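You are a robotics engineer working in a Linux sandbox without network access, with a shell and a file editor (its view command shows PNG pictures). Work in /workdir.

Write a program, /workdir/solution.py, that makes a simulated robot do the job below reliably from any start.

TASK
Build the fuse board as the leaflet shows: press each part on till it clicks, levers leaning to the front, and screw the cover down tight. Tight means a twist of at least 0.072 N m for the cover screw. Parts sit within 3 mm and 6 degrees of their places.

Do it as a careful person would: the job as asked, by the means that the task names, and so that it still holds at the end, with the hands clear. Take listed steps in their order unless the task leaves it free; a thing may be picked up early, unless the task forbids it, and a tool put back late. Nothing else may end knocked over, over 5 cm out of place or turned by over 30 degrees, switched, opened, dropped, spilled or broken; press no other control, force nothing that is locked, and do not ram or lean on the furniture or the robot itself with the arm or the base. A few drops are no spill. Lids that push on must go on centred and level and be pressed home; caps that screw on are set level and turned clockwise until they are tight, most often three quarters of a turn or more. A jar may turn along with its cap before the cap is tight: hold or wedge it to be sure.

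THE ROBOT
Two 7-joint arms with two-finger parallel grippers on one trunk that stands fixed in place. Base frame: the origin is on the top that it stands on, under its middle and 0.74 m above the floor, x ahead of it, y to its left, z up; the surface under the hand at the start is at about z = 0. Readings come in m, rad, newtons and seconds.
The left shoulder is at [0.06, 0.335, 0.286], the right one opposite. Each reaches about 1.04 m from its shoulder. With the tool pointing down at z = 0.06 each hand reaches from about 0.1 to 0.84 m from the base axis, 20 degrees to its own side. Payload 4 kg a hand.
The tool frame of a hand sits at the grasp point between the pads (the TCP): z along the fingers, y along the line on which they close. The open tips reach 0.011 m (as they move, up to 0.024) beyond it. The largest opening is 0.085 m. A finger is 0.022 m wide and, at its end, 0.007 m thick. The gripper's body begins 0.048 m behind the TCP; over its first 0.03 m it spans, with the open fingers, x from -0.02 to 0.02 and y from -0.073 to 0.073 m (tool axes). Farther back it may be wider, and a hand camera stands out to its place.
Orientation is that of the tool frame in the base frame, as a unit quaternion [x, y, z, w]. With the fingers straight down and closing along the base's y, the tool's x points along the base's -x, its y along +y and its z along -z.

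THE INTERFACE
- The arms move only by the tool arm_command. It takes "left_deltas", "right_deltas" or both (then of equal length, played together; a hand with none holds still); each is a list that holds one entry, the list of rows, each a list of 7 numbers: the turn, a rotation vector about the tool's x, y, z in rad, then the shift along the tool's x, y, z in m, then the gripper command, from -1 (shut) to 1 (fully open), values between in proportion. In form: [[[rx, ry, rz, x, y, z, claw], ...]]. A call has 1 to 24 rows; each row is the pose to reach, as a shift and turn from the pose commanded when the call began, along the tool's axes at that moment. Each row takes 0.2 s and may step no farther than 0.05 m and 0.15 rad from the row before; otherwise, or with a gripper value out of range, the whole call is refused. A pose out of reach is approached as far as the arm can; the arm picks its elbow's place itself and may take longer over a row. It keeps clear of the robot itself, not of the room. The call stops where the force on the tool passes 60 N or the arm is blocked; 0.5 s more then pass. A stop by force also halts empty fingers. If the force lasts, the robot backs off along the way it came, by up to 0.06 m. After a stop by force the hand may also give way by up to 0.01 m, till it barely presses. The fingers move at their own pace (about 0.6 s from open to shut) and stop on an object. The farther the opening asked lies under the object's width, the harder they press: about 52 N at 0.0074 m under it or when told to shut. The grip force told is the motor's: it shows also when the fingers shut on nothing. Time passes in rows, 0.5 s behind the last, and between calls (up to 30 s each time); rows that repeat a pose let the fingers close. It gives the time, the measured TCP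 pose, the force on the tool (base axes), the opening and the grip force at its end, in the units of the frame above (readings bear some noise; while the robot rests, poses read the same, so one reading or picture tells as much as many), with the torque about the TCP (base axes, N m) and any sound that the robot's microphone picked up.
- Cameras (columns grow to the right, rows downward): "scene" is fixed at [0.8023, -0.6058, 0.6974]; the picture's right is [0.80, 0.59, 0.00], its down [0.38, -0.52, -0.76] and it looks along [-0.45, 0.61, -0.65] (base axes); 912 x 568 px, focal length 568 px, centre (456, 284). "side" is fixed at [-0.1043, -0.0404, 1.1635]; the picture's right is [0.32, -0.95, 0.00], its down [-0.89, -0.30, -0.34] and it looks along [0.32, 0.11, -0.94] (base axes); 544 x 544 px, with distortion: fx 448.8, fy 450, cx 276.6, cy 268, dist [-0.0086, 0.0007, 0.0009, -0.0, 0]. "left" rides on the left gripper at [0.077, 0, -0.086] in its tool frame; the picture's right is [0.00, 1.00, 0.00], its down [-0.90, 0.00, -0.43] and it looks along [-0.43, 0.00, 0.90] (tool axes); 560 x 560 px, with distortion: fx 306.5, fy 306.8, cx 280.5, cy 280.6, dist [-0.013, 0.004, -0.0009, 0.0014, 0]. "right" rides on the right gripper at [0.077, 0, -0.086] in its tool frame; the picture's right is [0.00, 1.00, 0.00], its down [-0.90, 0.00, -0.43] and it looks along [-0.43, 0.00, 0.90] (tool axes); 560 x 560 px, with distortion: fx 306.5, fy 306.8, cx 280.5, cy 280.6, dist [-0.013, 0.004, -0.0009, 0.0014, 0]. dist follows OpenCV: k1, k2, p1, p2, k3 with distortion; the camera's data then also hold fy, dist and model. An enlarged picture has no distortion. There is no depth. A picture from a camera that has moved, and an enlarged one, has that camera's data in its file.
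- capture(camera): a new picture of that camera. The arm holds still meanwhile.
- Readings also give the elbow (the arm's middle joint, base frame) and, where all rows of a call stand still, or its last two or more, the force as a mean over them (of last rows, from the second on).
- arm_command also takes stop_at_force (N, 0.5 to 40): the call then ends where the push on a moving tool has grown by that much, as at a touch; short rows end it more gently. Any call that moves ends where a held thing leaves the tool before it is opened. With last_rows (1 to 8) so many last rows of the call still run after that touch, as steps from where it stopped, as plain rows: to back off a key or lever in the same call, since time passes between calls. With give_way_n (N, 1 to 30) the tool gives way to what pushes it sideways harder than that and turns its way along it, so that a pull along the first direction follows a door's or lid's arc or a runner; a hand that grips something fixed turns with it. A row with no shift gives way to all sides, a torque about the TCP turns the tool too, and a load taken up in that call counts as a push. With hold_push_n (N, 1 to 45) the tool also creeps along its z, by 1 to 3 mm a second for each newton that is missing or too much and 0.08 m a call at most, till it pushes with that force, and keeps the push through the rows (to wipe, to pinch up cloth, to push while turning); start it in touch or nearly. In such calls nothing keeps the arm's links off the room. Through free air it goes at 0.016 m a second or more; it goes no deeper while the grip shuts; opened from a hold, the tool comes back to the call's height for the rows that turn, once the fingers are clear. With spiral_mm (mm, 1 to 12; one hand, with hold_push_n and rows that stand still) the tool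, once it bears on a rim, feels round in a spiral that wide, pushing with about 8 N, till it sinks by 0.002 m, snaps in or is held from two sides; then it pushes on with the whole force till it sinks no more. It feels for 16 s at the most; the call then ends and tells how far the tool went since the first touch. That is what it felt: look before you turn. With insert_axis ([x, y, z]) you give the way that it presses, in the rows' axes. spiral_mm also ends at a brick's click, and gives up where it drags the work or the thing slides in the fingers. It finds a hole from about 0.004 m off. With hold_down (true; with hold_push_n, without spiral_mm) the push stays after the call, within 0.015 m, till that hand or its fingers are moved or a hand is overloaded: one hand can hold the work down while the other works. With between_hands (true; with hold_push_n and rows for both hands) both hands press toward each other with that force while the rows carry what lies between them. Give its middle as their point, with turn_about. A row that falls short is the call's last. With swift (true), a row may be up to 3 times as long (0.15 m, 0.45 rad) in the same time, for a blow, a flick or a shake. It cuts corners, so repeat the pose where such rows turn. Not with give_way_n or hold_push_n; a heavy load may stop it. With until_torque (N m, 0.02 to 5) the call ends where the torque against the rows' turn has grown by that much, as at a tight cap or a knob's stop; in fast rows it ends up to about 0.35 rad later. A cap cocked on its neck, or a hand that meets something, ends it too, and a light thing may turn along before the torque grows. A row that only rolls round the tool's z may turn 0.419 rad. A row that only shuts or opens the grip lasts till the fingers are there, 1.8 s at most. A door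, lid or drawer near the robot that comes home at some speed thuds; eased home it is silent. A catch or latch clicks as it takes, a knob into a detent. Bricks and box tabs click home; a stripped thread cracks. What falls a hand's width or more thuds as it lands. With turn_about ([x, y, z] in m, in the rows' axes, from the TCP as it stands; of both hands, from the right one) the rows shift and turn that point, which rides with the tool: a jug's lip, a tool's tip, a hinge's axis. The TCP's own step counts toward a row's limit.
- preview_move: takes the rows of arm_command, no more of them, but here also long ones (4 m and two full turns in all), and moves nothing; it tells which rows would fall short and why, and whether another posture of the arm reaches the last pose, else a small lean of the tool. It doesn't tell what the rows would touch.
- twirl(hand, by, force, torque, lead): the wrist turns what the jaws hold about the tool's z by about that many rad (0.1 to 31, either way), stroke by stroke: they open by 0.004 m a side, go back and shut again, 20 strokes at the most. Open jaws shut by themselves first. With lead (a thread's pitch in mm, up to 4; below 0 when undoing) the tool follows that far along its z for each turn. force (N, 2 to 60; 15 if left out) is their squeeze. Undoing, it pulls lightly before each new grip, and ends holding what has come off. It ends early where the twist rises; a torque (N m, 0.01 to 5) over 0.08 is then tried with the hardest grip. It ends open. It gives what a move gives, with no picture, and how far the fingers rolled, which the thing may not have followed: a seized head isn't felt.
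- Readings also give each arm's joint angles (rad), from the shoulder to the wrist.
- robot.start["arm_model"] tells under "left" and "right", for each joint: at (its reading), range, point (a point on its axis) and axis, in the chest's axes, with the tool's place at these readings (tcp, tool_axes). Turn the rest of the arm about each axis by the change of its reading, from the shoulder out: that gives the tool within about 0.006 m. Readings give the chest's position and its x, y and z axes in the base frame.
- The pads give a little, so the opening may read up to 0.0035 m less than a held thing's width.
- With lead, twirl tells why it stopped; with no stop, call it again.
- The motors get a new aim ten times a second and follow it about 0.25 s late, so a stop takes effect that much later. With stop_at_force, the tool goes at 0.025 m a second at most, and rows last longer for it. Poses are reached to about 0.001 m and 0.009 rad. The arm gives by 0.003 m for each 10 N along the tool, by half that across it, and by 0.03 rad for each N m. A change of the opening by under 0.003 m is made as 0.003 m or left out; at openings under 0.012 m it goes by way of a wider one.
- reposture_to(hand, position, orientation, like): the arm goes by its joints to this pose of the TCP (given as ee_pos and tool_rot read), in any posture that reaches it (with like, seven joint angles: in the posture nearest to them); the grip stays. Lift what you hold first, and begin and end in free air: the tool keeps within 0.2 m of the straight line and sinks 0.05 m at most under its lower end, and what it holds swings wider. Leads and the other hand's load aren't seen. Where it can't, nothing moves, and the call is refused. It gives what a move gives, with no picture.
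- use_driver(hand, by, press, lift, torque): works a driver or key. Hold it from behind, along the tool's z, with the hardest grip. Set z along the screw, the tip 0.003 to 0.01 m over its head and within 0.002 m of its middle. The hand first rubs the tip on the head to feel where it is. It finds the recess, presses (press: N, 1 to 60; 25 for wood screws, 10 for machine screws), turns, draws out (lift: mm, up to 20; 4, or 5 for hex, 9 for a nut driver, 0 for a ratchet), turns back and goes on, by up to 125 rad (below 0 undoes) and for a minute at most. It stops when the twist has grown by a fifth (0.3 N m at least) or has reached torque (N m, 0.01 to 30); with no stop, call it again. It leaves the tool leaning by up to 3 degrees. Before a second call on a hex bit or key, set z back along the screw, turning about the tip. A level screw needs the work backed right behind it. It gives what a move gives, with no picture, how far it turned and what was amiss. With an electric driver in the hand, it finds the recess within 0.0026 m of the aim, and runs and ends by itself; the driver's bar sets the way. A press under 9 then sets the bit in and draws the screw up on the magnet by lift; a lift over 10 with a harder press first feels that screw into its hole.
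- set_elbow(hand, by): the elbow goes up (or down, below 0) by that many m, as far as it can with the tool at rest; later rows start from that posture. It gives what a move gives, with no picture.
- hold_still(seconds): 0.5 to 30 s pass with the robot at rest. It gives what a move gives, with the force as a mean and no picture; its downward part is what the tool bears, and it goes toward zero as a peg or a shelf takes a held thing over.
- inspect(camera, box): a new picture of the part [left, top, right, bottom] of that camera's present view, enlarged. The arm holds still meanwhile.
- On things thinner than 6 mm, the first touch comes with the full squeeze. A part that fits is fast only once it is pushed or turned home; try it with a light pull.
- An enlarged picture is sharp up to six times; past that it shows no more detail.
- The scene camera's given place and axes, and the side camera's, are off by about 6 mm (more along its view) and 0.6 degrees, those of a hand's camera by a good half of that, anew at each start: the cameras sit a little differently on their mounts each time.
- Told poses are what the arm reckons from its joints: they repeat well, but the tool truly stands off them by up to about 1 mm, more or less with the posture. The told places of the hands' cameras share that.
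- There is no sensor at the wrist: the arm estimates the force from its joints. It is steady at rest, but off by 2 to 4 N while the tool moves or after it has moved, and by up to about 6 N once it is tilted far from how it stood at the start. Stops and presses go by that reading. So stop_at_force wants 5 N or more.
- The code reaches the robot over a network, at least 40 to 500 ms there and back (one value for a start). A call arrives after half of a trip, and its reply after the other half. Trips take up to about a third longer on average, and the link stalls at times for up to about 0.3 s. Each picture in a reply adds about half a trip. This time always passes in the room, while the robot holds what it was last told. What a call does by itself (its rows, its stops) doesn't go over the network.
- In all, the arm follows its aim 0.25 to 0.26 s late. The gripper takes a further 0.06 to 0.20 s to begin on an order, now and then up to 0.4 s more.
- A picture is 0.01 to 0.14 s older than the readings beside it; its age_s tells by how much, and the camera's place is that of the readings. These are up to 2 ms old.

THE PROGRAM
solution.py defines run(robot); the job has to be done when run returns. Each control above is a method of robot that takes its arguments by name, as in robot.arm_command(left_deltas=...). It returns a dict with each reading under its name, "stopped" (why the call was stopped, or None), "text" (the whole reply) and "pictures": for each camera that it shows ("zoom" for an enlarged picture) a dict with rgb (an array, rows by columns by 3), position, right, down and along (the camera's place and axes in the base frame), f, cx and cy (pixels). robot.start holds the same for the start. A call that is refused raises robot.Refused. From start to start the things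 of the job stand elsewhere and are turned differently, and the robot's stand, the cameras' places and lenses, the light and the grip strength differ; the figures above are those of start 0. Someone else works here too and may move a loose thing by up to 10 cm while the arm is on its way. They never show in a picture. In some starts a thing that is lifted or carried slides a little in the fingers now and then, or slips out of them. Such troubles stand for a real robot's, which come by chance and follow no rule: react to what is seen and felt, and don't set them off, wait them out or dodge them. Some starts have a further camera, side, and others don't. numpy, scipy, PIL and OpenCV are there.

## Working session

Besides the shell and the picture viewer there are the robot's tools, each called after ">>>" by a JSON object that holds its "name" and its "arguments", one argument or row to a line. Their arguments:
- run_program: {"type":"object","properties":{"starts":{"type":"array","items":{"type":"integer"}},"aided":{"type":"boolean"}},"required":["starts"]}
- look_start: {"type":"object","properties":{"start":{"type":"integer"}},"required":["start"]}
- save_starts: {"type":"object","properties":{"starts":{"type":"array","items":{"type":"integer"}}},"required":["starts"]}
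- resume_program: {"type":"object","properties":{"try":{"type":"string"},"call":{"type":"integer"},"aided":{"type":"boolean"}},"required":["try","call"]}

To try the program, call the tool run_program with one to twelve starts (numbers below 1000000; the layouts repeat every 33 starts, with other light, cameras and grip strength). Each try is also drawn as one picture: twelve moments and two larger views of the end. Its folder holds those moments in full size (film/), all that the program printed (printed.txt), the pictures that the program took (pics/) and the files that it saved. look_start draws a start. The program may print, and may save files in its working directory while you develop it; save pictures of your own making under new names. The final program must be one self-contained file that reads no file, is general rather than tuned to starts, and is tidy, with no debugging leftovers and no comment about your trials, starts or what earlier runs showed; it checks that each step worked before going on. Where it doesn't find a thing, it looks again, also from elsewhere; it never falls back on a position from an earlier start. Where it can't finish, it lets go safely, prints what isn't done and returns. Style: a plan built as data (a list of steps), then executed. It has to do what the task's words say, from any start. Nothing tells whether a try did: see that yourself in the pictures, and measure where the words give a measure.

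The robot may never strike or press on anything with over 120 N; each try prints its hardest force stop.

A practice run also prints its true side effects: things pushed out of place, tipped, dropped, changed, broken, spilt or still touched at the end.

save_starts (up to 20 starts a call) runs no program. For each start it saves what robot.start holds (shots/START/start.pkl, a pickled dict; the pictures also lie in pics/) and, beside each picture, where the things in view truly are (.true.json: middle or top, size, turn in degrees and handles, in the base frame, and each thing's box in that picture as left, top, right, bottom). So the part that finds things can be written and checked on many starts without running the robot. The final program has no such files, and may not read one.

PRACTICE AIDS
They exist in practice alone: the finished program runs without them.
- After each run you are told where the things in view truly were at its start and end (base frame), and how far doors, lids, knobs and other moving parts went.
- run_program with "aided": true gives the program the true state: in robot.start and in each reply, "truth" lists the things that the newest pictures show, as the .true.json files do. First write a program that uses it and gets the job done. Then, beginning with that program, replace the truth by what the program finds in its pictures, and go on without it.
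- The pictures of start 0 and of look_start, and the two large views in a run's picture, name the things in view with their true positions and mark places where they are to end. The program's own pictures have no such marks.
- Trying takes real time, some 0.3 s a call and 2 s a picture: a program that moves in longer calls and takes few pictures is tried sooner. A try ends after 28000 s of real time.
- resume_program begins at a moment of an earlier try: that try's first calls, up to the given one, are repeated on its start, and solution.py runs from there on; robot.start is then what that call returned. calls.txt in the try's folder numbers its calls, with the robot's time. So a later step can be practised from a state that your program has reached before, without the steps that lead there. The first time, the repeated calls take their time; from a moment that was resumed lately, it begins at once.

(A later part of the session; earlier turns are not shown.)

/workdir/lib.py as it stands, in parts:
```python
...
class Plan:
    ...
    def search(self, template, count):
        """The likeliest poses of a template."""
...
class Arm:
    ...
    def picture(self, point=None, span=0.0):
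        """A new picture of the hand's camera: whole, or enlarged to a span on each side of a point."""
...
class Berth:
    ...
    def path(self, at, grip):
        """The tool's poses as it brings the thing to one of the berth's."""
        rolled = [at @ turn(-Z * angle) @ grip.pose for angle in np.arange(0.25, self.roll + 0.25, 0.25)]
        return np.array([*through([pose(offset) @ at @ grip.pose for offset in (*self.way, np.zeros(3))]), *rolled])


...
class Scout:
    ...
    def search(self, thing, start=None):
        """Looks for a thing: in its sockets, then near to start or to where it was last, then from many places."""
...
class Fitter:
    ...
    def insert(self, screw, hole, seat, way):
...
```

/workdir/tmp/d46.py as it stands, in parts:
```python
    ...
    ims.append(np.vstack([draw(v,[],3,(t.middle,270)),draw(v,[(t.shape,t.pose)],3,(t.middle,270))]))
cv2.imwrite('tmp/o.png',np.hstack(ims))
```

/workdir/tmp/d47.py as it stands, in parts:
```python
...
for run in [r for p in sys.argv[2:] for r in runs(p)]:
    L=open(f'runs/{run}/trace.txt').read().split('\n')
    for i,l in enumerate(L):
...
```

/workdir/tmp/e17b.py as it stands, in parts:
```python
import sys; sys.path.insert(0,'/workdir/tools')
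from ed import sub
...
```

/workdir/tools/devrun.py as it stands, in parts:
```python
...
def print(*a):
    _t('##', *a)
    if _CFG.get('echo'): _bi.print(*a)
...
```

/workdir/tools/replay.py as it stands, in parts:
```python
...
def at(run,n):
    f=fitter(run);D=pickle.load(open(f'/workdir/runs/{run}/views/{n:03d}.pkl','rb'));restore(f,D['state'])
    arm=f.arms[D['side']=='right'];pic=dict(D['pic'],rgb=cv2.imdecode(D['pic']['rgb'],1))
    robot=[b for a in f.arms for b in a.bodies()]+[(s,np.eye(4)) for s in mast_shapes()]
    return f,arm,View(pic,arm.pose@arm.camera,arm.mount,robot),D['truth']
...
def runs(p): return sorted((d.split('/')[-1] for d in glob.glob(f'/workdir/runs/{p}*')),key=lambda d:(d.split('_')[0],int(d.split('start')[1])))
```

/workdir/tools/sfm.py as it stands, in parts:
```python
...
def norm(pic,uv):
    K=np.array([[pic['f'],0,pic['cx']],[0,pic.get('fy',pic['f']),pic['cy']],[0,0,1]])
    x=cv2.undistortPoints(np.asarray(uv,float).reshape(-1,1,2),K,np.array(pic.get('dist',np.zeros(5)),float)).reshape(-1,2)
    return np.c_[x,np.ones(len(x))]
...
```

>>> {"name": "run_program", "arguments": {
  "starts": [0,1,2,3,4,5,6,7],
  "aided": true
}}

```text
start 0: the program ran to its end; ended at 742 s after 348 calls; force stops 0; side effects: none; picture: runs/061_start0/film.png
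truly, at the start (base frame, m): fuse board cover middle [0.384, 0.505, 0.025], turned 88.0 degrees; blank module middle [0.442, -0.008, 0.036], turned -65.0 degrees; green breaker middle [0.142, -0.018, 0.041], turned -115.0 degrees; yellow breaker middle [0.206, -0.271, 0.041], turned -95.0 degrees; grey breaker middle [0.24, -0.212, 0.041], turned -66.0 degrees; blue breaker middle [0.255, -0.07, 0.041], turned -110.0 degrees; purple breaker middle [0.279, -0.138, 0.041], turned -84.0 degrees; earth leakage trip middle [0.479, -0.109, 0.018], turned -103.0 degrees; surge module middle [0.431, -0.243, 0.037], turned -104.0 degrees; main isolator middle [0.451, -0.336, 0.018], turned -152.0 degrees; busbar middle [0.157, 0.599, 0.01], turned -113.0 degrees; green terminal bar middle [0.267, -0.368, 0.008], turned -2.0 degrees; blue terminal bar middle [0.016, -0.146, 0.008], turned -44.0 degrees; cover screw middle [0.225, 0.442, 0.016], turned -90.0 degrees; cover screw middle [0.225, 0.398, 0.016], turned -90.0 degrees; green screwdriver middle [0.478, 0.198, 0.015], turned -91.0 degrees
truly, at the end (base frame, m): fuse board cover middle [0.384, 0.505, 0.025], turned 88.0 degrees; blank module middle [0.442, -0.008, 0.036], turned -65.0 degrees; green breaker middle [0.142, -0.018, 0.041], turned -115.0 degrees; yellow breaker middle [0.206, -0.271, 0.041], turned -95.0 degrees; grey breaker middle [0.24, -0.212, 0.041], turned -66.0 degrees; blue breaker middle [0.255, -0.07, 0.041], turned -110.0 degrees; purple breaker middle [0.326, -0.015, 0.041], turned -60.0 degrees; earth leakage trip middle [0.479, -0.109, 0.018], turned -103.0 degrees; surge module middle [0.431, -0.243, 0.037], turned -104.0 degrees; main isolator middle [0.294, 0.194, 0.032], turned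 -178.0 degrees; busbar middle [0.157, 0.599, 0.01], turned -113.0 degrees; green terminal bar middle [0.382, 0.243, 0.044], turned 90.0 degrees; blue terminal bar middle [0.382, 0.112, 0.046], turned 90.0 degrees
STUCK it went wrong too often

start 1: the program ran to its end; ended at 754 s after 353 calls; force stops 0; side effects: none; picture: runs/061_start1/film.png
truly, at the start (base frame, m): fuse board cover middle [0.362, 0.391, 0.025], turned -90.0 degrees; blank module middle [0.341, -0.151, 0.036], turned -87.0 degrees; green breaker middle [0.128, -0.168, 0.041], turned -99.0 degrees; yellow breaker middle [0.283, -0.331, 0.041], turned -109.0 degrees; grey breaker middle [0.125, -0.235, 0.041], turned -99.0 degrees; blue breaker middle [0.2, -0.111, 0.041], turned -71.0 degrees; purple breaker middle [0.229, -0.208, 0.041], turned -120.0 degrees; earth leakage trip middle [0.219, -0.421, 0.018], turned -146.0 degrees; surge module middle [0.372, -0.282, 0.037], turned -86.0 degrees; main isolator middle [0.455, -0.198, 0.018], turned -32.0 degrees; busbar middle [0.098, 0.208, 0.01], turned 40.0 degrees; green terminal bar middle [0.607, -0.187, 0.008], turned -53.0 degrees; blue terminal bar middle [0.141, 0.013, 0.008], turned 5.0 degrees; cover screw middle [0.225, 0.342, 0.016], turned -90.0 degrees; cover screw middle [0.225, 0.298, 0.016], turned -90.0 degrees; leaflet middle [0.65, 0.093, 0.133], turned -91.0 degrees
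truly, at the end (base frame, m): fuse board cover middle [0.362, 0.391, 0.025], turned -90.0 degrees; blank module middle [0.341, -0.151, 0.036], turned -87.0 degrees; green breaker middle [0.128, -0.168, 0.041], turned -99.0 degrees; yellow breaker middle [0.283, -0.331, 0.041], turned -109.0 degrees; grey breaker middle [0.125, -0.235, 0.041], turned -99.0 degrees; blue breaker middle [0.2, -0.111, 0.041], turned -71.0 degrees; purple breaker middle [0.465, 0.16, 0.041], turned -30.0 degrees; earth leakage trip middle [0.219, -0.421, 0.018], turned -146.0 degrees; surge module middle [0.372, -0.282, 0.037], turned -86.0 degrees; main isolator middle [0.308, 0.053, 0.032], turned -8.0 degrees; busbar middle [0.098, 0.208, 0.01], turned 40.0 degrees; green terminal bar middle [0.383, 0.123, 0.047], turned 94.0 degrees; blue terminal bar middle [0.381, 0.027, 0.044], turned 89.0 degrees; cover screw middle [0.225, 0.342, 0.016], turned -90.0 degrees; cover screw middle [0.225, 0.298, 0.016], turned -90.0 degrees
STUCK it went wrong too often

start 2: the program ran to its end; ended at 656 s after 353 calls; force stops 0; side effects: none; picture: runs/061_start2/film.png
truly, at the start (base frame, m): fuse board cover middle [0.412, 0.334, 0.025], turned -92.0 degrees; blank module middle [0.375, -0.196, 0.036], turned -75.0 degrees; green breaker middle [0.233, -0.275, 0.041], turned -100.0 degrees; yellow breaker middle [0.198, -0.434, 0.041], turned -94.0 degrees; grey breaker middle [0.213, -0.375, 0.041], turned -101.0 degrees; blue breaker middle [0.242, -0.199, 0.041], turned -108.0 degrees; purple breaker middle [0.188, -0.325, 0.041], turned -103.0 degrees; earth leakage trip middle [0.279, -0.537, 0.018], turned -151.0 degrees; surge module middle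 [0.348, -0.389, 0.037], turned -57.0 degrees; main isolator middle [0.089, -0.132, 0.018], turned -78.0 degrees; busbar middle [0.107, 0.158, 0.01], turned 146.0 degrees; green terminal bar middle [0.644, -0.378, 0.008], turned 103.0 degrees; blue terminal bar middle [0.542, -0.357, 0.008], turned -10.0 degrees; leaflet middle [0.654, -0.06, 0.133], turned -92.0 degrees; green screwdriver middle [0.49, -0.024, 0.015], turned -101.0 degrees
truly, at the end (base frame, m): fuse board cover middle [0.412, 0.334, 0.025], turned -92.0 degrees; blank module middle [0.375, -0.196, 0.036], turned -75.0 degrees; green breaker middle [0.233, -0.275, 0.041], turned -100.0 degrees; yellow breaker middle [0.198, -0.434, 0.041], turned -94.0 degrees; grey breaker middle [0.213, -0.375, 0.041], turned -101.0 degrees; blue breaker middle [0.242, -0.199, 0.041], turned -108.0 degrees; purple breaker middle [0.501, -0.19, 0.041], turned 0.0 degrees; earth leakage trip middle [0.279, -0.537, 0.018], turned -151.0 degrees; surge module middle [0.348, -0.389, 0.037], turned -57.0 degrees; main isolator middle [0.322, -0.034, 0.032], turned 1.0 degrees; busbar middle [0.107, 0.158, 0.01], turned 146.0 degrees; green terminal bar middle [0.381, 0.043, 0.044], turned -90.0 degrees; blue terminal bar middle [0.381, -0.073, 0.044], turned -90.0 degrees; cover screw middle [0.226, 0.242, 0.016], turned -90.0 degrees; cover screw middle [0.226, 0.198, 0.016], turned -90.0 degrees
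STUCK it went wrong too often

start 3: the program ran to its end; ended at 581 s after 286 calls; force stops 0; side effects: none; picture: runs/061_start3/film.png
truly, at the start (base frame, m): fuse board cover middle [0.395, 0.533, 0.025], turned -98.0 degrees; blank module middle [0.304, 0.006, 0.036], turned -102.0 degrees; green breaker middle [0.224, -0.078, 0.041], turned -102.0 degrees; yellow breaker middle [0.243, -0.276, 0.041], turned -64.0 degrees; grey breaker middle [0.138, -0.168, 0.041], turned -63.0 degrees; blue breaker middle [0.156, 0.034, 0.041], turned -82.0 degrees; purple breaker middle [0.252, -0.166, 0.041], turned -69.0 degrees; earth leakage trip middle [0.5, -0.293, 0.018], turned -133.0 degrees; surge module middle [0.363, -0.221, 0.037], turned -85.0 degrees; main isolator middle [0.476, -0.136, 0.018], turned 134.0 degrees; busbar middle [0.158, 0.389, 0.01], turned -84.0 degrees; green terminal bar middle [0.417, -0.01, 0.008], turned -62.0 degrees; blue terminal bar middle [0.114, 0.178, 0.008], turned -103.0 degrees; leaflet middle [0.649, 0.211, 0.133], turned -88.0 degrees; green screwdriver middle [0.502, 0.194, 0.015], turned -92.0 degrees
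truly, at the end (base frame, m): fuse board cover middle [0.395, 0.533, 0.025], turned -98.0 degrees; blank module middle [0.304, 0.006, 0.036], turned -102.0 degrees; green breaker middle [0.224, -0.078, 0.041], turned -102.0 degrees; yellow breaker middle [0.243, -0.276, 0.041], turned -64.0 degrees; grey breaker middle [0.138, -0.168, 0.041], turned -63.0 degrees; blue breaker middle [0.305, 0.208, 0.05], turned -90.0 degrees; purple breaker middle [0.306, 0.185, 0.05], turned -90.0 degrees; earth leakage trip middle [0.5, -0.293, 0.018], turned -133.0 degrees; surge module middle [0.363, -0.221, 0.037], turned -85.0 degrees; main isolator middle [0.305, 0.11, 0.05], turned -89.0 degrees; busbar middle [0.235, 0.212, 0.019], turned -89.0 degrees; green terminal bar middle [0.393, 0.223, 0.045], turned 100.0 degrees; blue terminal bar middle [0.381, 0.127, 0.044], turned 90.0 degrees; cover screw middle [0.226, 0.442, 0.016], turned -90.0 degrees; green screwdriver middle [0.502, 0.194, 0.015], turned -92.0 degrees; leaflet middle [0.649, 0.211, 0.133], turned -88.0 degrees

start 4: the program ran to its end; ended at 796 s after 398 calls; force stops 0; side effects: none; picture: runs/061_start4/film.png
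truly, at the start (base frame, m): fuse board cover middle [0.394, 0.519, 0.025], turned -83.0 degrees; blank module middle [0.457, 0.025, 0.036], turned -74.0 degrees; green breaker middle [0.128, -0.06, 0.041], turned -110.0 degrees; yellow breaker middle [0.141, -0.256, 0.041], turned -100.0 degrees; grey breaker middle [0.281, -0.232, 0.041], turned -107.0 degrees; blue breaker middle [0.251, -0.06, 0.041], turned -76.0 degrees; purple breaker middle [0.157, -0.144, 0.041], turned -91.0 degrees; earth leakage trip middle [0.013, -0.152, 0.018], turned 71.0 degrees; surge module middle [0.349, -0.182, 0.037], turned -84.0 degrees; main isolator middle [0.364, -0.035, 0.018], turned -157.0 degrees; busbar middle [0.12, 0.44, 0.01], turned 68.0 degrees; green terminal bar middle [0.419, -0.258, 0.008], turned 169.0 degrees; blue terminal bar middle [0.561, -0.143, 0.008], turned 59.0 degrees; green screwdriver middle [0.466, 0.236, 0.015], turned -95.0 degrees; leaflet middle [0.629, 0.134, 0.133], turned -91.0 degrees
truly, at the end (base frame, m): fuse board cover middle [0.394, 0.519, 0.025], turned -83.0 degrees; blank module middle [0.465, -0.048, 0.036], turned 150.0 degrees; green breaker middle [0.128, -0.06, 0.041], turned -110.0 degrees; yellow breaker middle [0.141, -0.256, 0.041], turned -100.0 degrees; grey breaker middle [0.281, -0.232, 0.041], turned -107.0 degrees; blue breaker middle [0.251, -0.06, 0.041], turned -76.0 degrees; purple breaker middle [0.325, -0.016, 0.041], turned 60.0 degrees; earth leakage trip middle [0.013, -0.152, 0.018], turned 71.0 degrees; surge module middle [0.349, -0.182, 0.037], turned -84.0 degrees; main isolator middle [0.298, 0.166, 0.032], turned 158.0 degrees; busbar middle [0.12, 0.44, 0.01], turned 68.0 degrees;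 green terminal bar middle [0.382, 0.243, 0.044], turned -90.0 degrees; blue terminal bar middle [0.382, 0.127, 0.044], turned -89.0 degrees; cover screw middle [0.225, 0.442, 0.016], turned -90.0 degrees; cover screw middle [0.225, 0.398, 0.016], turned -90.0 degrees
STUCK it went wrong too often

start 5: the program ran to its end; ended at 727 s after 346 calls; force stops 0; side effects: none; picture: runs/061_start5/film.png
truly, at the start (base frame, m): fuse board cover middle [0.385, 0.451, 0.025], turned -95.0 degrees; blank module middle [0.33, -0.196, 0.036], turned -87.0 degrees; green breaker middle [0.225, -0.174, 0.041], turned -56.0 degrees; yellow breaker middle [0.286, -0.351, 0.041], turned -64.0 degrees; grey breaker middle [0.277, -0.283, 0.041], turned -74.0 degrees; blue breaker middle [0.331, -0.132, 0.041], turned -121.0 degrees; purple breaker middle [0.227, -0.229, 0.041], turned -88.0 degrees; earth leakage trip middle [0.582, -0.257, 0.018], turned 129.0 degrees; surge module middle [0.391, -0.265, 0.037], turned -77.0 degrees; main isolator middle [0.11, -0.174, 0.018], turned -97.0 degrees; busbar middle [0.17, 0.4, 0.01], turned 177.0 degrees; green terminal bar middle [0.438, -0.131, 0.008], turned -86.0 degrees; blue terminal bar middle [0.499, -0.104, 0.008], turned 85.0 degrees; leaflet middle [0.645, 0.131, 0.133], turned -94.0 degrees; green screwdriver middle [0.491, 0.176, 0.015], turned -84.0 degrees; leaflet middle [0.916, 0.085, 0.133], turned 90.0 degrees
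truly, at the end (base frame, m): fuse board cover middle [0.385, 0.451, 0.025], turned -95.0 degrees; blank module middle [0.33, -0.196, 0.036], turned -87.0 degrees; green breaker middle [0.225, -0.174, 0.041], turned -56.0 degrees; yellow breaker middle [0.286, -0.351, 0.041], turned -64.0 degrees; grey breaker middle [0.277, -0.283, 0.041], turned -74.0 degrees; blue breaker middle [0.331, -0.132, 0.041], turned -121.0 degrees; purple breaker middle [0.465, 0.019, 0.041], turned -150.0 degrees; earth leakage trip middle [0.582, -0.257, 0.018], turned 129.0 degrees; surge module middle [0.391, -0.265, 0.037], turned -77.0 degrees; main isolator middle [0.305, 0.055, 0.032], turned -21.0 degrees; busbar middle [0.17, 0.4, 0.01], turned 177.0 degrees; green terminal bar middle [0.382, 0.135, 0.046], turned -90.0 degrees; blue terminal bar middle [0.381, 0.027, 0.044], turned 89.0 degrees
STUCK it went wrong too often

start 6: the program ran to its end; ended at 689 s after 335 calls; force stops 0; side effects: none; picture: runs/061_start6/film.png
truly, at the start (base frame, m): fuse board cover middle [0.383, 0.41, 0.025], turned -89.0 degrees; blank module middle [0.335, -0.156, 0.036], turned -97.0 degrees; green breaker middle [0.219, -0.17, 0.041], turned -86.0 degrees; yellow breaker middle [0.184, -0.35, 0.041], turned -87.0 degrees; grey breaker middle [0.248, -0.28, 0.041], turned -115.0 degrees; blue breaker middle [0.146, -0.063, 0.041], turned -92.0 degrees; purple breaker middle [0.234, -0.21, 0.041], turned -93.0 degrees; earth leakage trip middle [0.48, -0.271, 0.018], turned -49.0 degrees; surge module middle [0.367, -0.268, 0.037], turned -99.0 degrees; main isolator middle [0.12, 0.011, 0.018], turned 137.0 degrees; busbar middle [0.215, 0.445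, 0.01], turned 122.0 degrees; green terminal bar middle [0.091, -0.233, 0.008], turned 139.0 degrees; blue terminal bar middle [0.368, -0.415, 0.008], turned -60.0 degrees; cover screw middle [0.225, 0.342, 0.016], turned -90.0 degrees; cover screw middle [0.225, 0.298, 0.016], turned -90.0 degrees; leaflet middle [0.649, 0.038, 0.133], turned -89.0 degrees
truly, at the end (base frame, m): fuse board cover middle [0.383, 0.41, 0.025], turned -89.0 degrees; blank module middle [0.335, -0.156, 0.036], turned -97.0 degrees; green breaker middle [0.219, -0.17, 0.041], turned -86.0 degrees; yellow breaker middle [0.184, -0.35, 0.041], turned -87.0 degrees; grey breaker middle [0.248, -0.28, 0.041], turned -115.0 degrees; blue breaker middle [0.305, 0.109, 0.05], turned -89.0 degrees; purple breaker middle [0.306, 0.085, 0.05], turned -90.0 degrees; earth leakage trip middle [0.48, -0.271, 0.018], turned -49.0 degrees; surge module middle [0.367, -0.268, 0.037], turned -99.0 degrees; main isolator middle [0.306, 0.011, 0.05], turned -90.0 degrees; busbar middle [0.235, 0.122, 0.019], turned -90.0 degrees; green terminal bar middle [0.381, 0.143, 0.044], turned 90.0 degrees; blue terminal bar middle [0.382, 0.027, 0.044], turned -90.0 degrees; cover screw middle [0.225, 0.342, 0.016], turned -90.0 degrees; cover screw middle [0.225, 0.298, 0.016], turned -90.0 degrees; green screwdriver middle [0.507, 0.107, 0.015], turned -95.0 degrees

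start 7: the program ran to its end; ended at 676 s after 340 calls; force stops 0; side effects: none; picture: runs/061_start7/film.png
truly, at the start (base frame, m): fuse board cover middle [0.405, 0.391, 0.025], turned -87.0 degrees; blank module middle [0.311, -0.21, 0.036], turned -95.0 degrees; green breaker middle [0.212, -0.167, 0.041], turned -96.0 degrees; yellow breaker middle [0.218, -0.368, 0.041], turned -112.0 degrees; grey breaker middle [0.333, -0.336, 0.041], turned -82.0 degrees; blue breaker middle [0.359, -0.123, 0.041], turned -60.0 degrees; purple breaker middle [0.25, -0.272, 0.041], turned -88.0 degrees; earth leakage trip middle [0.088, -0.168, 0.018], turned -7.0 degrees; surge module middle [0.464, -0.32, 0.037], turned -104.0 degrees; main isolator middle [0.466, -0.212, 0.018], turned 153.0 degrees; busbar middle [0.136, 0.513, 0.01], turned 64.0 degrees; green terminal bar middle [0.358, -0.273, 0.008], turned 9.0 degrees; blue terminal bar middle [0.479, -0.112, 0.008], turned -178.0 degrees; cover screw middle [0.225, 0.342, 0.016], turned -90.0 degrees; cover screw middle [0.225, 0.298, 0.016], turned -90.0 degrees; leaflet middle [0.631, 0.147, 0.133], turned -89.0 degrees
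truly, at the end (base frame, m): fuse board cover middle [0.405, 0.391, 0.025], turned -87.0 degrees; blank module middle [0.311, -0.21, 0.036], turned -95.0 degrees; green breaker middle [0.212, -0.167, 0.041], turned -96.0 degrees; yellow breaker middle [0.218, -0.368, 0.041], turned -112.0 degrees; grey breaker middle [0.333, -0.336, 0.041], turned -82.0 degrees; blue breaker middle [0.359, -0.123, 0.041], turned -60.0 degrees; purple breaker middle [0.466, -0.05, 0.041], turned -150.0 degrees; earth leakage trip middle [0.088, -0.168, 0.018], turned -7.0 degrees; surge module middle [0.464, -0.32, 0.037], turned -104.0 degrees; main isolator middle [0.327, 0.069, 0.032], turned 0.0 degrees; busbar middle [0.136, 0.513, 0.01], turned 64.0 degrees; green terminal bar middle [0.381, 0.143, 0.044], turned 91.0 degrees; blue terminal bar middle [0.386, 0.028, 0.042], turned 90.0 degrees; cover screw middle [0.225, 0.342, 0.016], turned -90.0 degrees; cover screw middle [0.225, 0.298, 0.016], turned -90.0 degrees
STUCK it went wrong too often
```

```bash
cd /workdir; grep "FELL" runs/061_start*/trace.txt | sed 's/runs.061_//; s/.trace.txt//' | cut -c1-190; cat > tmp/d52.py <<'EOF'
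import sys,re; sys.path.insert(0,'/workdir/tools')
from replay import *
ims=[]
for run in runs('061'):
    L=[l for l in open(f'runs/{run}/trace.txt') if 'FELL' in l]
    n=int(re.search(r'view (\d+)',L[-1]).group(1))
    f,arm,v,T=at(run,n-1); im=cv2.resize(v.picture['rgb'][...,::-1],(420,420)).copy(); cv2.putText(im,run[4:],(5,20),0,0.6,(0,0,255),2); ims.append(im)
cv2.imwrite('tmp/o.png',np.vstack([np.hstack(ims[:4]),np.hstack(ims[4:])]))
EOF
python tmp/d52.py
```

```text
start0:[93 235s] ## FELL green bar 60 op 0.0 '' view 22 [-0.2  0.4  1.1] {'size': [0.088, 0.016, 0.025]}
start0:[138 325s] ## FELL blue bar 40 op 0.0 '' view 31 [14.8  1.1  3.1] {'size': [0.088, 0.016, 0.025]}
start0:[184 414s] ## FELL isolator 92 op 0.0 'thud' view 42 [-89.7 -12.3 -18. ] {'size': [0.036, 0.082, 0.082]}
start1:[90 235s] ## FELL green bar 45 op 0.0 '' view 22 [19.9  1.2  4.2] {'size': [0.088, 0.016, 0.025]}
start1:[127 314s] ## FELL blue bar 25 op 0.0 '' view 29 [-0.1 -0.5  1.1] {'size': [0.088, 0.016, 0.025]}
start1:[172 395s] ## FELL isolator 70 op 0.0 '' view 40 [-48.9   3.4 -18. ] {'size': [0.036, 0.082, 0.082]}
start2:[87 207s] ## FELL green bar 30 op 0.0 '' view 22 [-0.3 -1.3  1.1] {'size': [0.088, 0.016, 0.025]}
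start2:[130 276s] ## FELL blue bar 15 op 0.0 '' view 31 [-0.3 -0.8  1.1] {'size': [0.088, 0.016, 0.025]}
start2:[171 358s] ## FELL isolator 50 op 0.0 '' view 40 [-62.1  16.  -18. ] {'size': [0.036, 0.082, 0.082]}
start3:[92 219s] ## FELL green bar 52 op 0.0 '' view 22 [20.2 11.7  2.1] {'size': [0.088, 0.016, 0.025]}
start3:[134 298s] ## FELL blue bar 20 op 0.0 '' view 31 [ 0.2 -0.2  1.1] {'size': [0.088, 0.016, 0.025]}
start3:[181 394s] ## FELL isolator 35 op 0.0 '' view 42 [-5.7 -0.2  0. ] {'size': [0.036, 0.082, 0.082]}
start3:[243 493s] ## FELL blue breaker 35 op 0.0 '' view 58 [-4.7 -0.3  0. ] {'size': [0.018, 0.082, 0.082]}
start3:[285 579s] ## FELL busbar 42 op 0.0 '' view 67 [  0.4 -28.2 -42. ] {'size': [0.108, 0.029, 0.019]}
start4:[91 216s] ## FELL green bar 36 op 0.0 '' view 22 [0.1 0.3 1.1] {'size': [0.088, 0.016, 0.025]}
start4:[138 302s] ## FELL blue bar 12 op 0.0 '' view 31 [0.1 0.6 1.1] {'size': [0.088, 0.016, 0.025]}
start4:[221 451s] ## FELL isolator 80 op 0.0 '' view 50 [-61.7  -7.5 -18. ] {'size': [0.036, 0.082, 0.082]}
start5:[84 214s] ## FELL green bar 60 op 0.0 '' view 20 [7.7 0.3 3.1] {'size': [0.088, 0.016, 0.025]}
start5:[118 284s] ## FELL blue bar 28 op 0.0 '' view 27 [-0.3 -0.5  1.1] {'size': [0.088, 0.016, 0.025]}
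start5:[181 406s] ## FELL isolator 60 op 0.0 '' view 40 [-51.1  -0.6 -18. ] {'size': [0.036, 0.082, 0.082]}
start6:[100 254s] ## FELL green bar 22 op 0.0 '' view 24 [ 0.1 -0.4  1.1] {'size': [0.088, 0.016, 0.025]}
start6:[144 333s] ## FELL blue bar 48 op 0.0 '' view 33 [0.1 0.7 1.1] {'size': [0.088, 0.016, 0.025]}
start6:[210 472s] ## FELL isolator 42 op 0.0 '' view 46 [-6.8  0.7  0. ] {'size': [0.036, 0.082, 0.082]}
start6:[280 579s] ## FELL blue breaker 42 op 0.0 '' view 64 [-5.8 -0.4  0. ] {'size': [0.018, 0.082, 0.082]}
start6:[334 686s] ## FELL busbar 50 op 0.0 '' view 76 [ -9.8 -28.3 -42. ] {'size': [0.108, 0.029, 0.019]}
start7:[88 214s] ## FELL green bar 18 op 0.0 '' view 22 [-0.  -0.5  1.1] {'size': [0.088, 0.016, 0.025]}
start7:[123 280s] ## FELL blue bar 56 op 0.0 '' view 29 [-1.   4.5 -0.8] {'size': [0.088, 0.016, 0.025]}
start7:[168 361s] ## FELL isolator 28 op 0.0 '' view 40 [-66.   21.5 -18. ] {'size': [0.036, 0.082, 0.082]}
```

```bash
cd /workdir && cat > tmp/d53.py <<'EOF'
import re,glob,numpy as np
n=0
for f in sorted(glob.glob('runs/0[456][0-9]_start*/trace.txt')):
    if f[5:8] not in ('048','049','051','052','059','060'): continue
    prev=None
    for l in open(f):
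        if 'approach' in l or 'STEP' in l: prev=None
        m=re.search(r'in hand \S+ (.*) support (\S+) \[(.*?)\] \[(.*?)\]',l)
        if m:
            d=np.array(m[3].split(),float); r=np.array(m[4].split(),float)
            if prev is not None and prev[0]==m[1] and (np.linalg.norm(d-prev[1])>3.5 or np.linalg.norm(r-prev[2])>4): print(f[5:-10],l.split(']')[0],m[1],m[2],prev[1],prev[2],'->',d,r)
            prev=(m[1],d,r)
EOF
python tmp/d53.py | cut -c1-170
```

```text
048_start24 [202 440s isolator 0.70 [-0.9  0.   0.1] [-0.  -0.9  0.4] -> [-1.4  0.   0. ] [0.1 3.4 0.3]
048_start24 [506 862s yellow breaker 0.88 [-0.2  0.6  0.3] [ 0.2 -0.6  0.4] -> [-1.2  0.5 -3.3] [0.3 2.9 0.2]
048_start24 [535 920s yellow breaker 0.77 [0.9 0.2 0.8] [ 0.7 -0.7  0.3] -> [ 1.   0.1 -5.4] [ 0.4 -1.3  0.2]
048_start24 [575 978s green breaker 0.76 [-0.6  0.1  1.6] [0.1 0.4 0.1] -> [-0.3  0.2  0.7] [ 0.   8.8 -0.1]
048_start24 [586 1000s green breaker 0.85 [-0.3  0.2  0.7] [ 0.   8.8 -0.1] -> [-0.9  0.4 -0.4] [ 0.1 -0.6 -0.1]
048_start24 [605 1036s green breaker 0.74 [0.3 0.1 0. ] [ 0.3 -0.   0. ] -> [ -0.3   0.1 -10.5] [ 0.3 -2.2  0.3]
048_start25 [119 291s blue bar 0.75 [-1.1  0.   0.9] [ 0.1 -0.5 -0.2] -> [ 0.5  0.9 -1.3] [ 0.2  4.4 -0.1]
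048_start25 [131 311s blue bar 0.84 [ 0.9  0.9 -2. ] [ 0.2  5.8 -0.1] -> [-1.7  0.9 -0.4] [ 1.  -6.6 -0.1]
048_start27 [1724 3388s blank 0.90 [ 0.2 -0.4 -0.1] [-0.4 -0.  -0.3] -> [-0.1 -0.3 -6. ] [-0.5  0.2 -0.1]
048_start27 [2047 3884s yellow breaker 0.84 [ 0.7 -0.  -0.5] [ 0.3 -0.1 -0.3] -> [ 0.3  0.  -5.9] [ 0.  1. -0.]
048_start29 [74 201s green bar 0.75 [-1.  -0.4  2.6] [ 0.7 -1.1  0.1] -> [ 1.3 -0.2 -0.3] [ 0.4 -1.1  0.1]
048_start30 [74 188s green bar 0.69 [-1.4  0.4  2.3] [-0.6 -1.  -0.3] -> [-0.2  0.6 -1.3] [ 0.3  1.5 -0.3]
048_start30 [392 682s grey breaker 0.81 [-0.4  0.4 -0.5] [ 0.2 -0.2  0.1] -> [-0.8  0.4 -5.2] [0.2 0.5 0. ]
048_start30 [803 1436s cover 0.75 [-0.2  0.4 -1.1] [ 0.1 -0.2 -0.1] -> [-2.   0.4 -7.3] [ 0.6 -0.4 -0.2]
048_start30 [1237 2145s screwdriver 0.61 [2.7 0.8 6.1] [-0.2  2.8  0.2] -> [-0.1  0.1 -1.7] [ 0.  -1.4 -0.4]
048_start32 [589 1242s green breaker 0.81 [-1.  -0.2  0.4] [-0.4  0.1 -0.3] -> [-0.3 -0.3 -3.4] [-0.4 -0.4 -0.3]
048_start32 [811 1690s screwdriver 0.59 [ 1.2 -0.1 -3.4] [-0.3 -0.4  0.3] -> [-1.7  0.9  0.4] [0.4 1.2 0.4]
049_start103 [340 721s earth leakage trip 0.72 [-0.1  0.7  0.2] [ 0.2 -0.3 -0.2] -> [-0.4  0.7 -4.4] [ 0.4 -0.1  0.3]
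049_start103 [445 924s grey breaker 0.78 [ 0.2 -0.1 -1. ] [-0.1  0.1  0.1] -> [ 0.1 -0.1 -6.3] [-0.2  2.7 -0.2]
049_start103 [624 1258s busbar 0.76 [-0.2  0.   0.4] [-0.3  0.1 -0. ] -> [-1.5 -0.2  1.6] [-1.  -4.1 -0.2]
049_start18 [301 573s earth leakage trip 0.77 [0.6 0.  1. ] [ 0.1 -0.3 -0.3] -> [ 0.1 -0.  -4.5] [ 0.2 -0.8  0.1]
049_start18 [458 835s yellow breaker 0.68 [ 0.5 -0.4  1.2] [-0.4 -0.4 -0.4] -> [-13.8  -0.1 -11.5] [-0.3 -0.6 -0.2]
049_start18 [467 855s yellow breaker 0.67 [-13.8  -0.1 -11.5] [-0.3 -0.6 -0.2] -> [ 0.6 -0.5  1.2] [-0.3 -0.2 -0.1]
049_start18 [1113 1893s screwdriver 0.66 [-0.4 -0.6  4.8] [-0.5 -0.   0. ] -> [ 0.5 -0.3 -1.3] [0.1 0.2 0.3]
049_start27 [475 786s grey breaker 0.77 [ 0.2 -0.4  0.6] [ 0.3 -0.1  0. ] -> [-0.  -0.4 -3.1] [-0.2  0.8 -0. ]
049_start27 [485 801s grey breaker 0.70 [-0.1 -0.4 -3. ] [-0.2  0.8 -0. ] -> [-0.4 -0.4 -6.5] [-0.3 -0.5 -0.2]
049_start27 [532 874s yellow breaker 0.83 [ 0.3  0.5 -0.8] [ 0.5 -0.6  0.2] -> [ 0.2  0.5 -6.4] [ 0.4 -1.6  0.3]
049_start55 [760 1508s screwdriver 0.74 [-1.  -0.5  2.2] [-0.1  1.9  0. ] -> [ 1.3  0.1 -1.8] [-0.  -1.7  0.1]
049_start8 [209 468s isolator 0.68 [0.6 0.7 0.2] [1. 0. 1.] -> [ 9.8  0.8 -3.8] [ 1.1 -0.6  1.2]
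049_start8 [538 1039s blank 0.74 [ 1.   0.9 -0.3] [ 0.6 -0.1  0.4] -> [ 0.9  1.1 -7. ] [ 0.7 -1.2  0.6]
049_start8 [1085 2018s screwdriver 0.68 [-2.5  0.7  2.6] [0.3 0.9 0.7] -> [ 0.   0.4 -0.1] [-0.   0.4  0.2]
052_start201 [279 516s earth leakage trip 0.79 [-0.5 -0.2  0.1] [ 0.2 -0.1 -0.1] -> [-0.9 -0.2 -6.8] [ 0.2 -0.8  0.1]
052_start201 [1023 1700s screwdriver 0.67 [ 0.5 -0.2  2.8] [0.  0.7 1.2] -> [-0.8 -0.3 -0.8] [ 0.  -0.9 -0.2]
052_start204 [332 699s surge module 0.75 [-0.4 -0.2  0.1] [-0.5  0.1  0.3] -> [-0.6 -0.1 -4.8] [-0.3  1.7 -0. ]
052_start204 [400 821s earth leakage trip 0.73 [-0.7  0.4  0.2] [ 0.5 -0.4 -0. ] -> [-0.8  0.4 -5.9] [ 0.5 -0.1  0.2]
052_start204 [669 1229s blank 0.81 [-0.4  0.4 -0.2] [-0.2  0.1  0.1] -> [-1.1  0.5 -8.5] [ 0.1  2.  -0.2]
052_start204 [720 1316s busbar 0.68 [-0.2  0.4  1. ] [ 0.7 -0.4  0.1] -> [-0.6  0.5 -3.7] [ 0.7  0.7 -0.2]
052_start205 [206 459s isolator 0.74 [0.3 0.6 0.6] [ 0.2 -0.1  0.2] -> [-0.   0.5 -6.2] [ 0.5 -0.3  0.3]
052_start205 [428 856s grey breaker 0.69 [-1.2  0.6  0.9] [ 0.6 -0.3  0.2] -> [-1.3  0.7 -4.8] [ 0.6 -1.3  0.6]
052_start206 [887 1649s screwdriver 0.72 [-1.5  0.4  1.6] [0.1 0.6 0.1] -> [-1.2  0.2 11.6] [0.4 2.6 0.3]
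052_start206 [1144 2070s screwdriver 0.51 [-1.   0.3 11.9] [0.2 2.9 0.8] -> [ 0.8 -0.2  0.2] [-0.  -1.5  0.2]
052_start209 [483 856s grey breaker 0.81 [0.9 0.2 0. ] [ 0.1 -0.2  0.2] -> [ 1.   0.1 -4. ] [ 0.4 -0.9  0.2]
052_start209 [535 934s yellow breaker 0.73 [1.  0.1 0.6] [ 0.1 -0.2 -0.2] -> [ 0.4  0.1 -3.2] [ 0.3 -1.4  0.2]
052_start311 [1101 1851s screwdriver 0.70 [-0.8  0.4  2.8] [0.1 1.6 0.9] -> [ 1.1 -0.  -0.7] [-0.   1.9 -0.1]
052_start312 [186 352s isolator 0.76 [-0.8  0.8  0.1] [ 0.8  0.2 -0.4] -> [-0.5  0.9 -0.2] [ 0.2  4.3 -0.4]
052_start312 [497 825s yellow breaker 0.79 [0.5 0.2 0.4] [ 0.3 -0.3  0.2] -> [ 0.2  0.3 -4.6] [ 0.1  0.6 -0. ]
052_start313 [456 822s green breaker 0.83 [ 0.1 -0.1  0.1] [ 0.2 -0.3 -0.1] -> [-0.1 -0.1 -3.4] [ 0.1 -0.1 -0.1]
052_start313 [1121 1945s screwdriver 0.68 [ 3.4 -0.2 12.2] [-0.2  1.3  0.1] -> [ 1.2 -0.3 -0.8] [ 0.1 -2.8  0. ]
059_start412 [409 714s grey breaker 0.73 [-0.3  0.5 -0.5] [ 0.6 -0.8  0.2] -> [-0.5  0.5 -4.9] [ 0.4 -2.8  0.3]
059_start412 [814 1371s screwdriver 0.64 [ 0.5  0.2 -0.7] [-0.   0.8  0.1] -> [-1.5  0.4  2.7] [0.4 1.  0.2]
059_start413 [1251 2146s screwdriver 0.68 [-0.9  0.4  0.9] [-0.2  0.2 -1. ] -> [ 2.8  0.  -1.6] [-0.1 -0.7 -0.1]
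059_start415 [481 881s yellow breaker 0.74 [0.1 0.1 0.4] [-0.  -0.2 -0. ] -> [-0.1  0.1 -6.7] [-0.3  3.1 -0.3]
059_start416 [935 1547s screwdriver 0.69 [-0.2 -0.5 -1.5] [-0.2  1.8 -1.2] -> [-2.2 -0.9  3.1] [-0.4  2.1 -1. ]
059_start416 [943 1552s screwdriver 0.66 [-2.2 -0.9  3.1] [-0.4  2.1 -1. ] -> [-0.5 -0.6 -0.7] [-0.2  1.7 -1. ]
059_start418 [158 337s isolator 0.81 [-0.7  0.7 -1. ] [ 0.4 -1.6 -0.3] -> [-0.7  0.7 -0.8] [ 0.2  3.2 -0.1]
059_start418 [493 927s yellow breaker 0.85 [-0.1  0.5  0.7] [0.1 0.1 0.2] -> [-0.5  0.4 -3.9] [ 0.3 -1.1  0.3]
059_start418 [534 990s green breaker 0.83 [-1.8  0.4 -0.4] [ 0.  -0.2 -0.2] -> [-1.8  0.4 -5.9] [ 0.3 -0.7  0. ]
059_start418 [681 1245s cover 0.86 [ 0.   0.3 -0.8] [ 0.1 -0.2  0.1] -> [ 2.9  0.3 -4.7] [ 0.   2.4 -0.1]
059_start418 [691 1266s cover 0.80 [ 2.9  0.3 -4.7] [ 0.   2.4 -0.1] -> [ 0.6  0.7 -0.8] [ 0.2  0.2 -0. ]
059_start420 [534 896s yellow breaker 0.78 [0.7 0.1 0.2] [ 0.  -0.1 -0.1] -> [-0.   0.2 -3.8] [ 0.3 -2.1  0.2]
060_start421 [58 182s green bar 0.65 [ 1.9  0.9 -0.2] [-0.1  5.7 -0.1] -> [2.6 0.9 0.6] [0.1 1.  0. ]
060_start421 [351 710s purple breaker 0.62 [0.2 0.6 0.4] [-0.1 -0.4 -0.4] -> [-0.1  0.7 -5.3] [-0.2  1.6 -0.5]
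060_start421 [502 980s yellow breaker 0.71 [0.2 0.8 0.3] [ 0.4 -0.8  0.1] -> [ 0.   0.7 -4.1] [ 0.4 -1.7  0.2]
060_start421 [806 1522s screwdriver 0.56 [-2.2  0.5 -0.4] [-0.2  0.7 -0.2] -> [-3.4  0.7  3.6] [ 0.2  0.4 -0.3]
060_start421 [1209 2184s screwdriver 0.64 [-3.2  0.4  4. ] [ 0.7  1.7 -2.9] -> [0.4 0.5 0.7] [-0.3 -0.5 -0.3]
060_start422 [628 1079s busbar 0.77 [ 0.1  0.1 -0.2] [ 0.8 -0.2 -0.4] -> [-2.  -0.  -4.6] [ 0.1 -1.5 -0.2]
060_start423 [794 1445s screwdriver 0.74 [-2.3 -0.1  2. ] [ 0.4 -1.   0.9] -> [ 0.5  0.2 -0.8] [-0.1  0.3  0.1]
060_start424 [79 216s green bar 0.75 [-0.3  0.3 -0.8] [ 1.   3.6 -0.1] -> [-0.3  0.9  0.3] [-0.  -3.1 -0. ]
060_start425 [201 461s isolator 0.76 [0.2 0.2 0.4] [ 0.4 -0.3 -0.2] -> [-0.5  0.1 -5.6] [ 0.4 -0.6  0.2]
060_start425 [940 1835s screwdriver 0.66 [-0.2  0.5  0.9] [ 0.4  3.5 -0.3] -> [-1.3  0.6  5.5] [ 0.3  1.5 -0.5]
060_start425 [1112 2143s screwdriver 0.73 [1.6 0.4 3.7] [-0.2  1.8 -0.4] -> [ 1.8  0.4 -3.1] [ 0.  -1.7 -0.1]
060_start426 [534 887s green breaker 0.82 [0.2 0.5 0.2] [0.2 0.4 0.2] -> [-3.1  0.5 -4.3] [0.2 0.  0.1]
060_start426 [729 1196s cover 0.75 [ 0.7  0.5 -0.8] [ 0.2 -0.2 -0.1] -> [-1.   0.4 -6.3] [ 0.6 -0.  -0.2]
060_start427 [303 631s earth leakage trip 0.79 [0.2 0.4 1.1] [ 0.  -0.2 -0.2] -> [ 0.1  0.4 -3.8] [ 0.2 -0.3 -0. ]
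060_start427 [555 1095s yellow breaker 0.83 [0.5 0.5 0.2] [0.4 0.  0.2] -> [-0.1  0.5 -4.8] [ 0.4 -1.7  0.3]
060_start427 [1308 2446s screwdriver 0.76 [-0.5 -0.1  3. ] [-0.   0.2 -0.9] -> [ 0.9  0.4 -1.2] [-0.   1.5 -0.2]
060_start428 [277 624s earth leakage trip 0.90 [-0.8  0.1  2.4] [0.  1.4 0.1] -> [ 1.1  1.2 -0.5] [0.4 0.3 0.6]
060_start428 [443 954s grey breaker 0.76 [-1.1  1.   1. ] [ 0.1 -0.3 -0. ] -> [-1.3  1.  -2.9] [ 0.2  1.  -0.2]
060_start428 [921 1884s screwdriver 0.66 [ 4.2  1.4 -2.5] [ 0.1 -1.1  0.8] -> [4.4 1.9 1. ] [ 0.4 -2.5  0.6]
060_start428 [929 1893s screwdriver 0.69 [4.4 1.9 1. ] [ 0.4 -2.5  0.6] -> [0.9 1.3 5.9] [-0.1 -0.7  0.3]
060_start429 [242 517s surge module 0.78 [0.9 0.5 0.2] [ 0.3 -0.1  0.3] -> [ 0.7  0.4 -5.5] [ 0.4 -3.1  0.4]
060_start429 [518 995s green breaker 0.77 [-0.4  0.5 -4.3] [ 0.2 -1.3  0.1] -> [  0.4   0.4 -10.2] [ 0.4 -2.5  0.3]
060_start429 [551 1059s blank 0.72 [ 1.2  0.6 -1.5] [0.4 0.1 0.2] -> [ 1.2  0.7 -6.2] [ 0.6 -1.1  0.4]
060_start429 [907 1729s screwdriver 0.51 [ 1.3 -0.4 -0.2] [-0.1  2.4  0.4] -> [ 0.6 -0.4  3.8] [-0.6  0.6  0.2]
060_start429 [1094 2039s screwdriver 0.72 [ 1.5 -0.3 13.6] [-0.5  3.1  0.7] -> [ 0.4  0.3 -0. ] [-0.  -0.6  0.1]
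```

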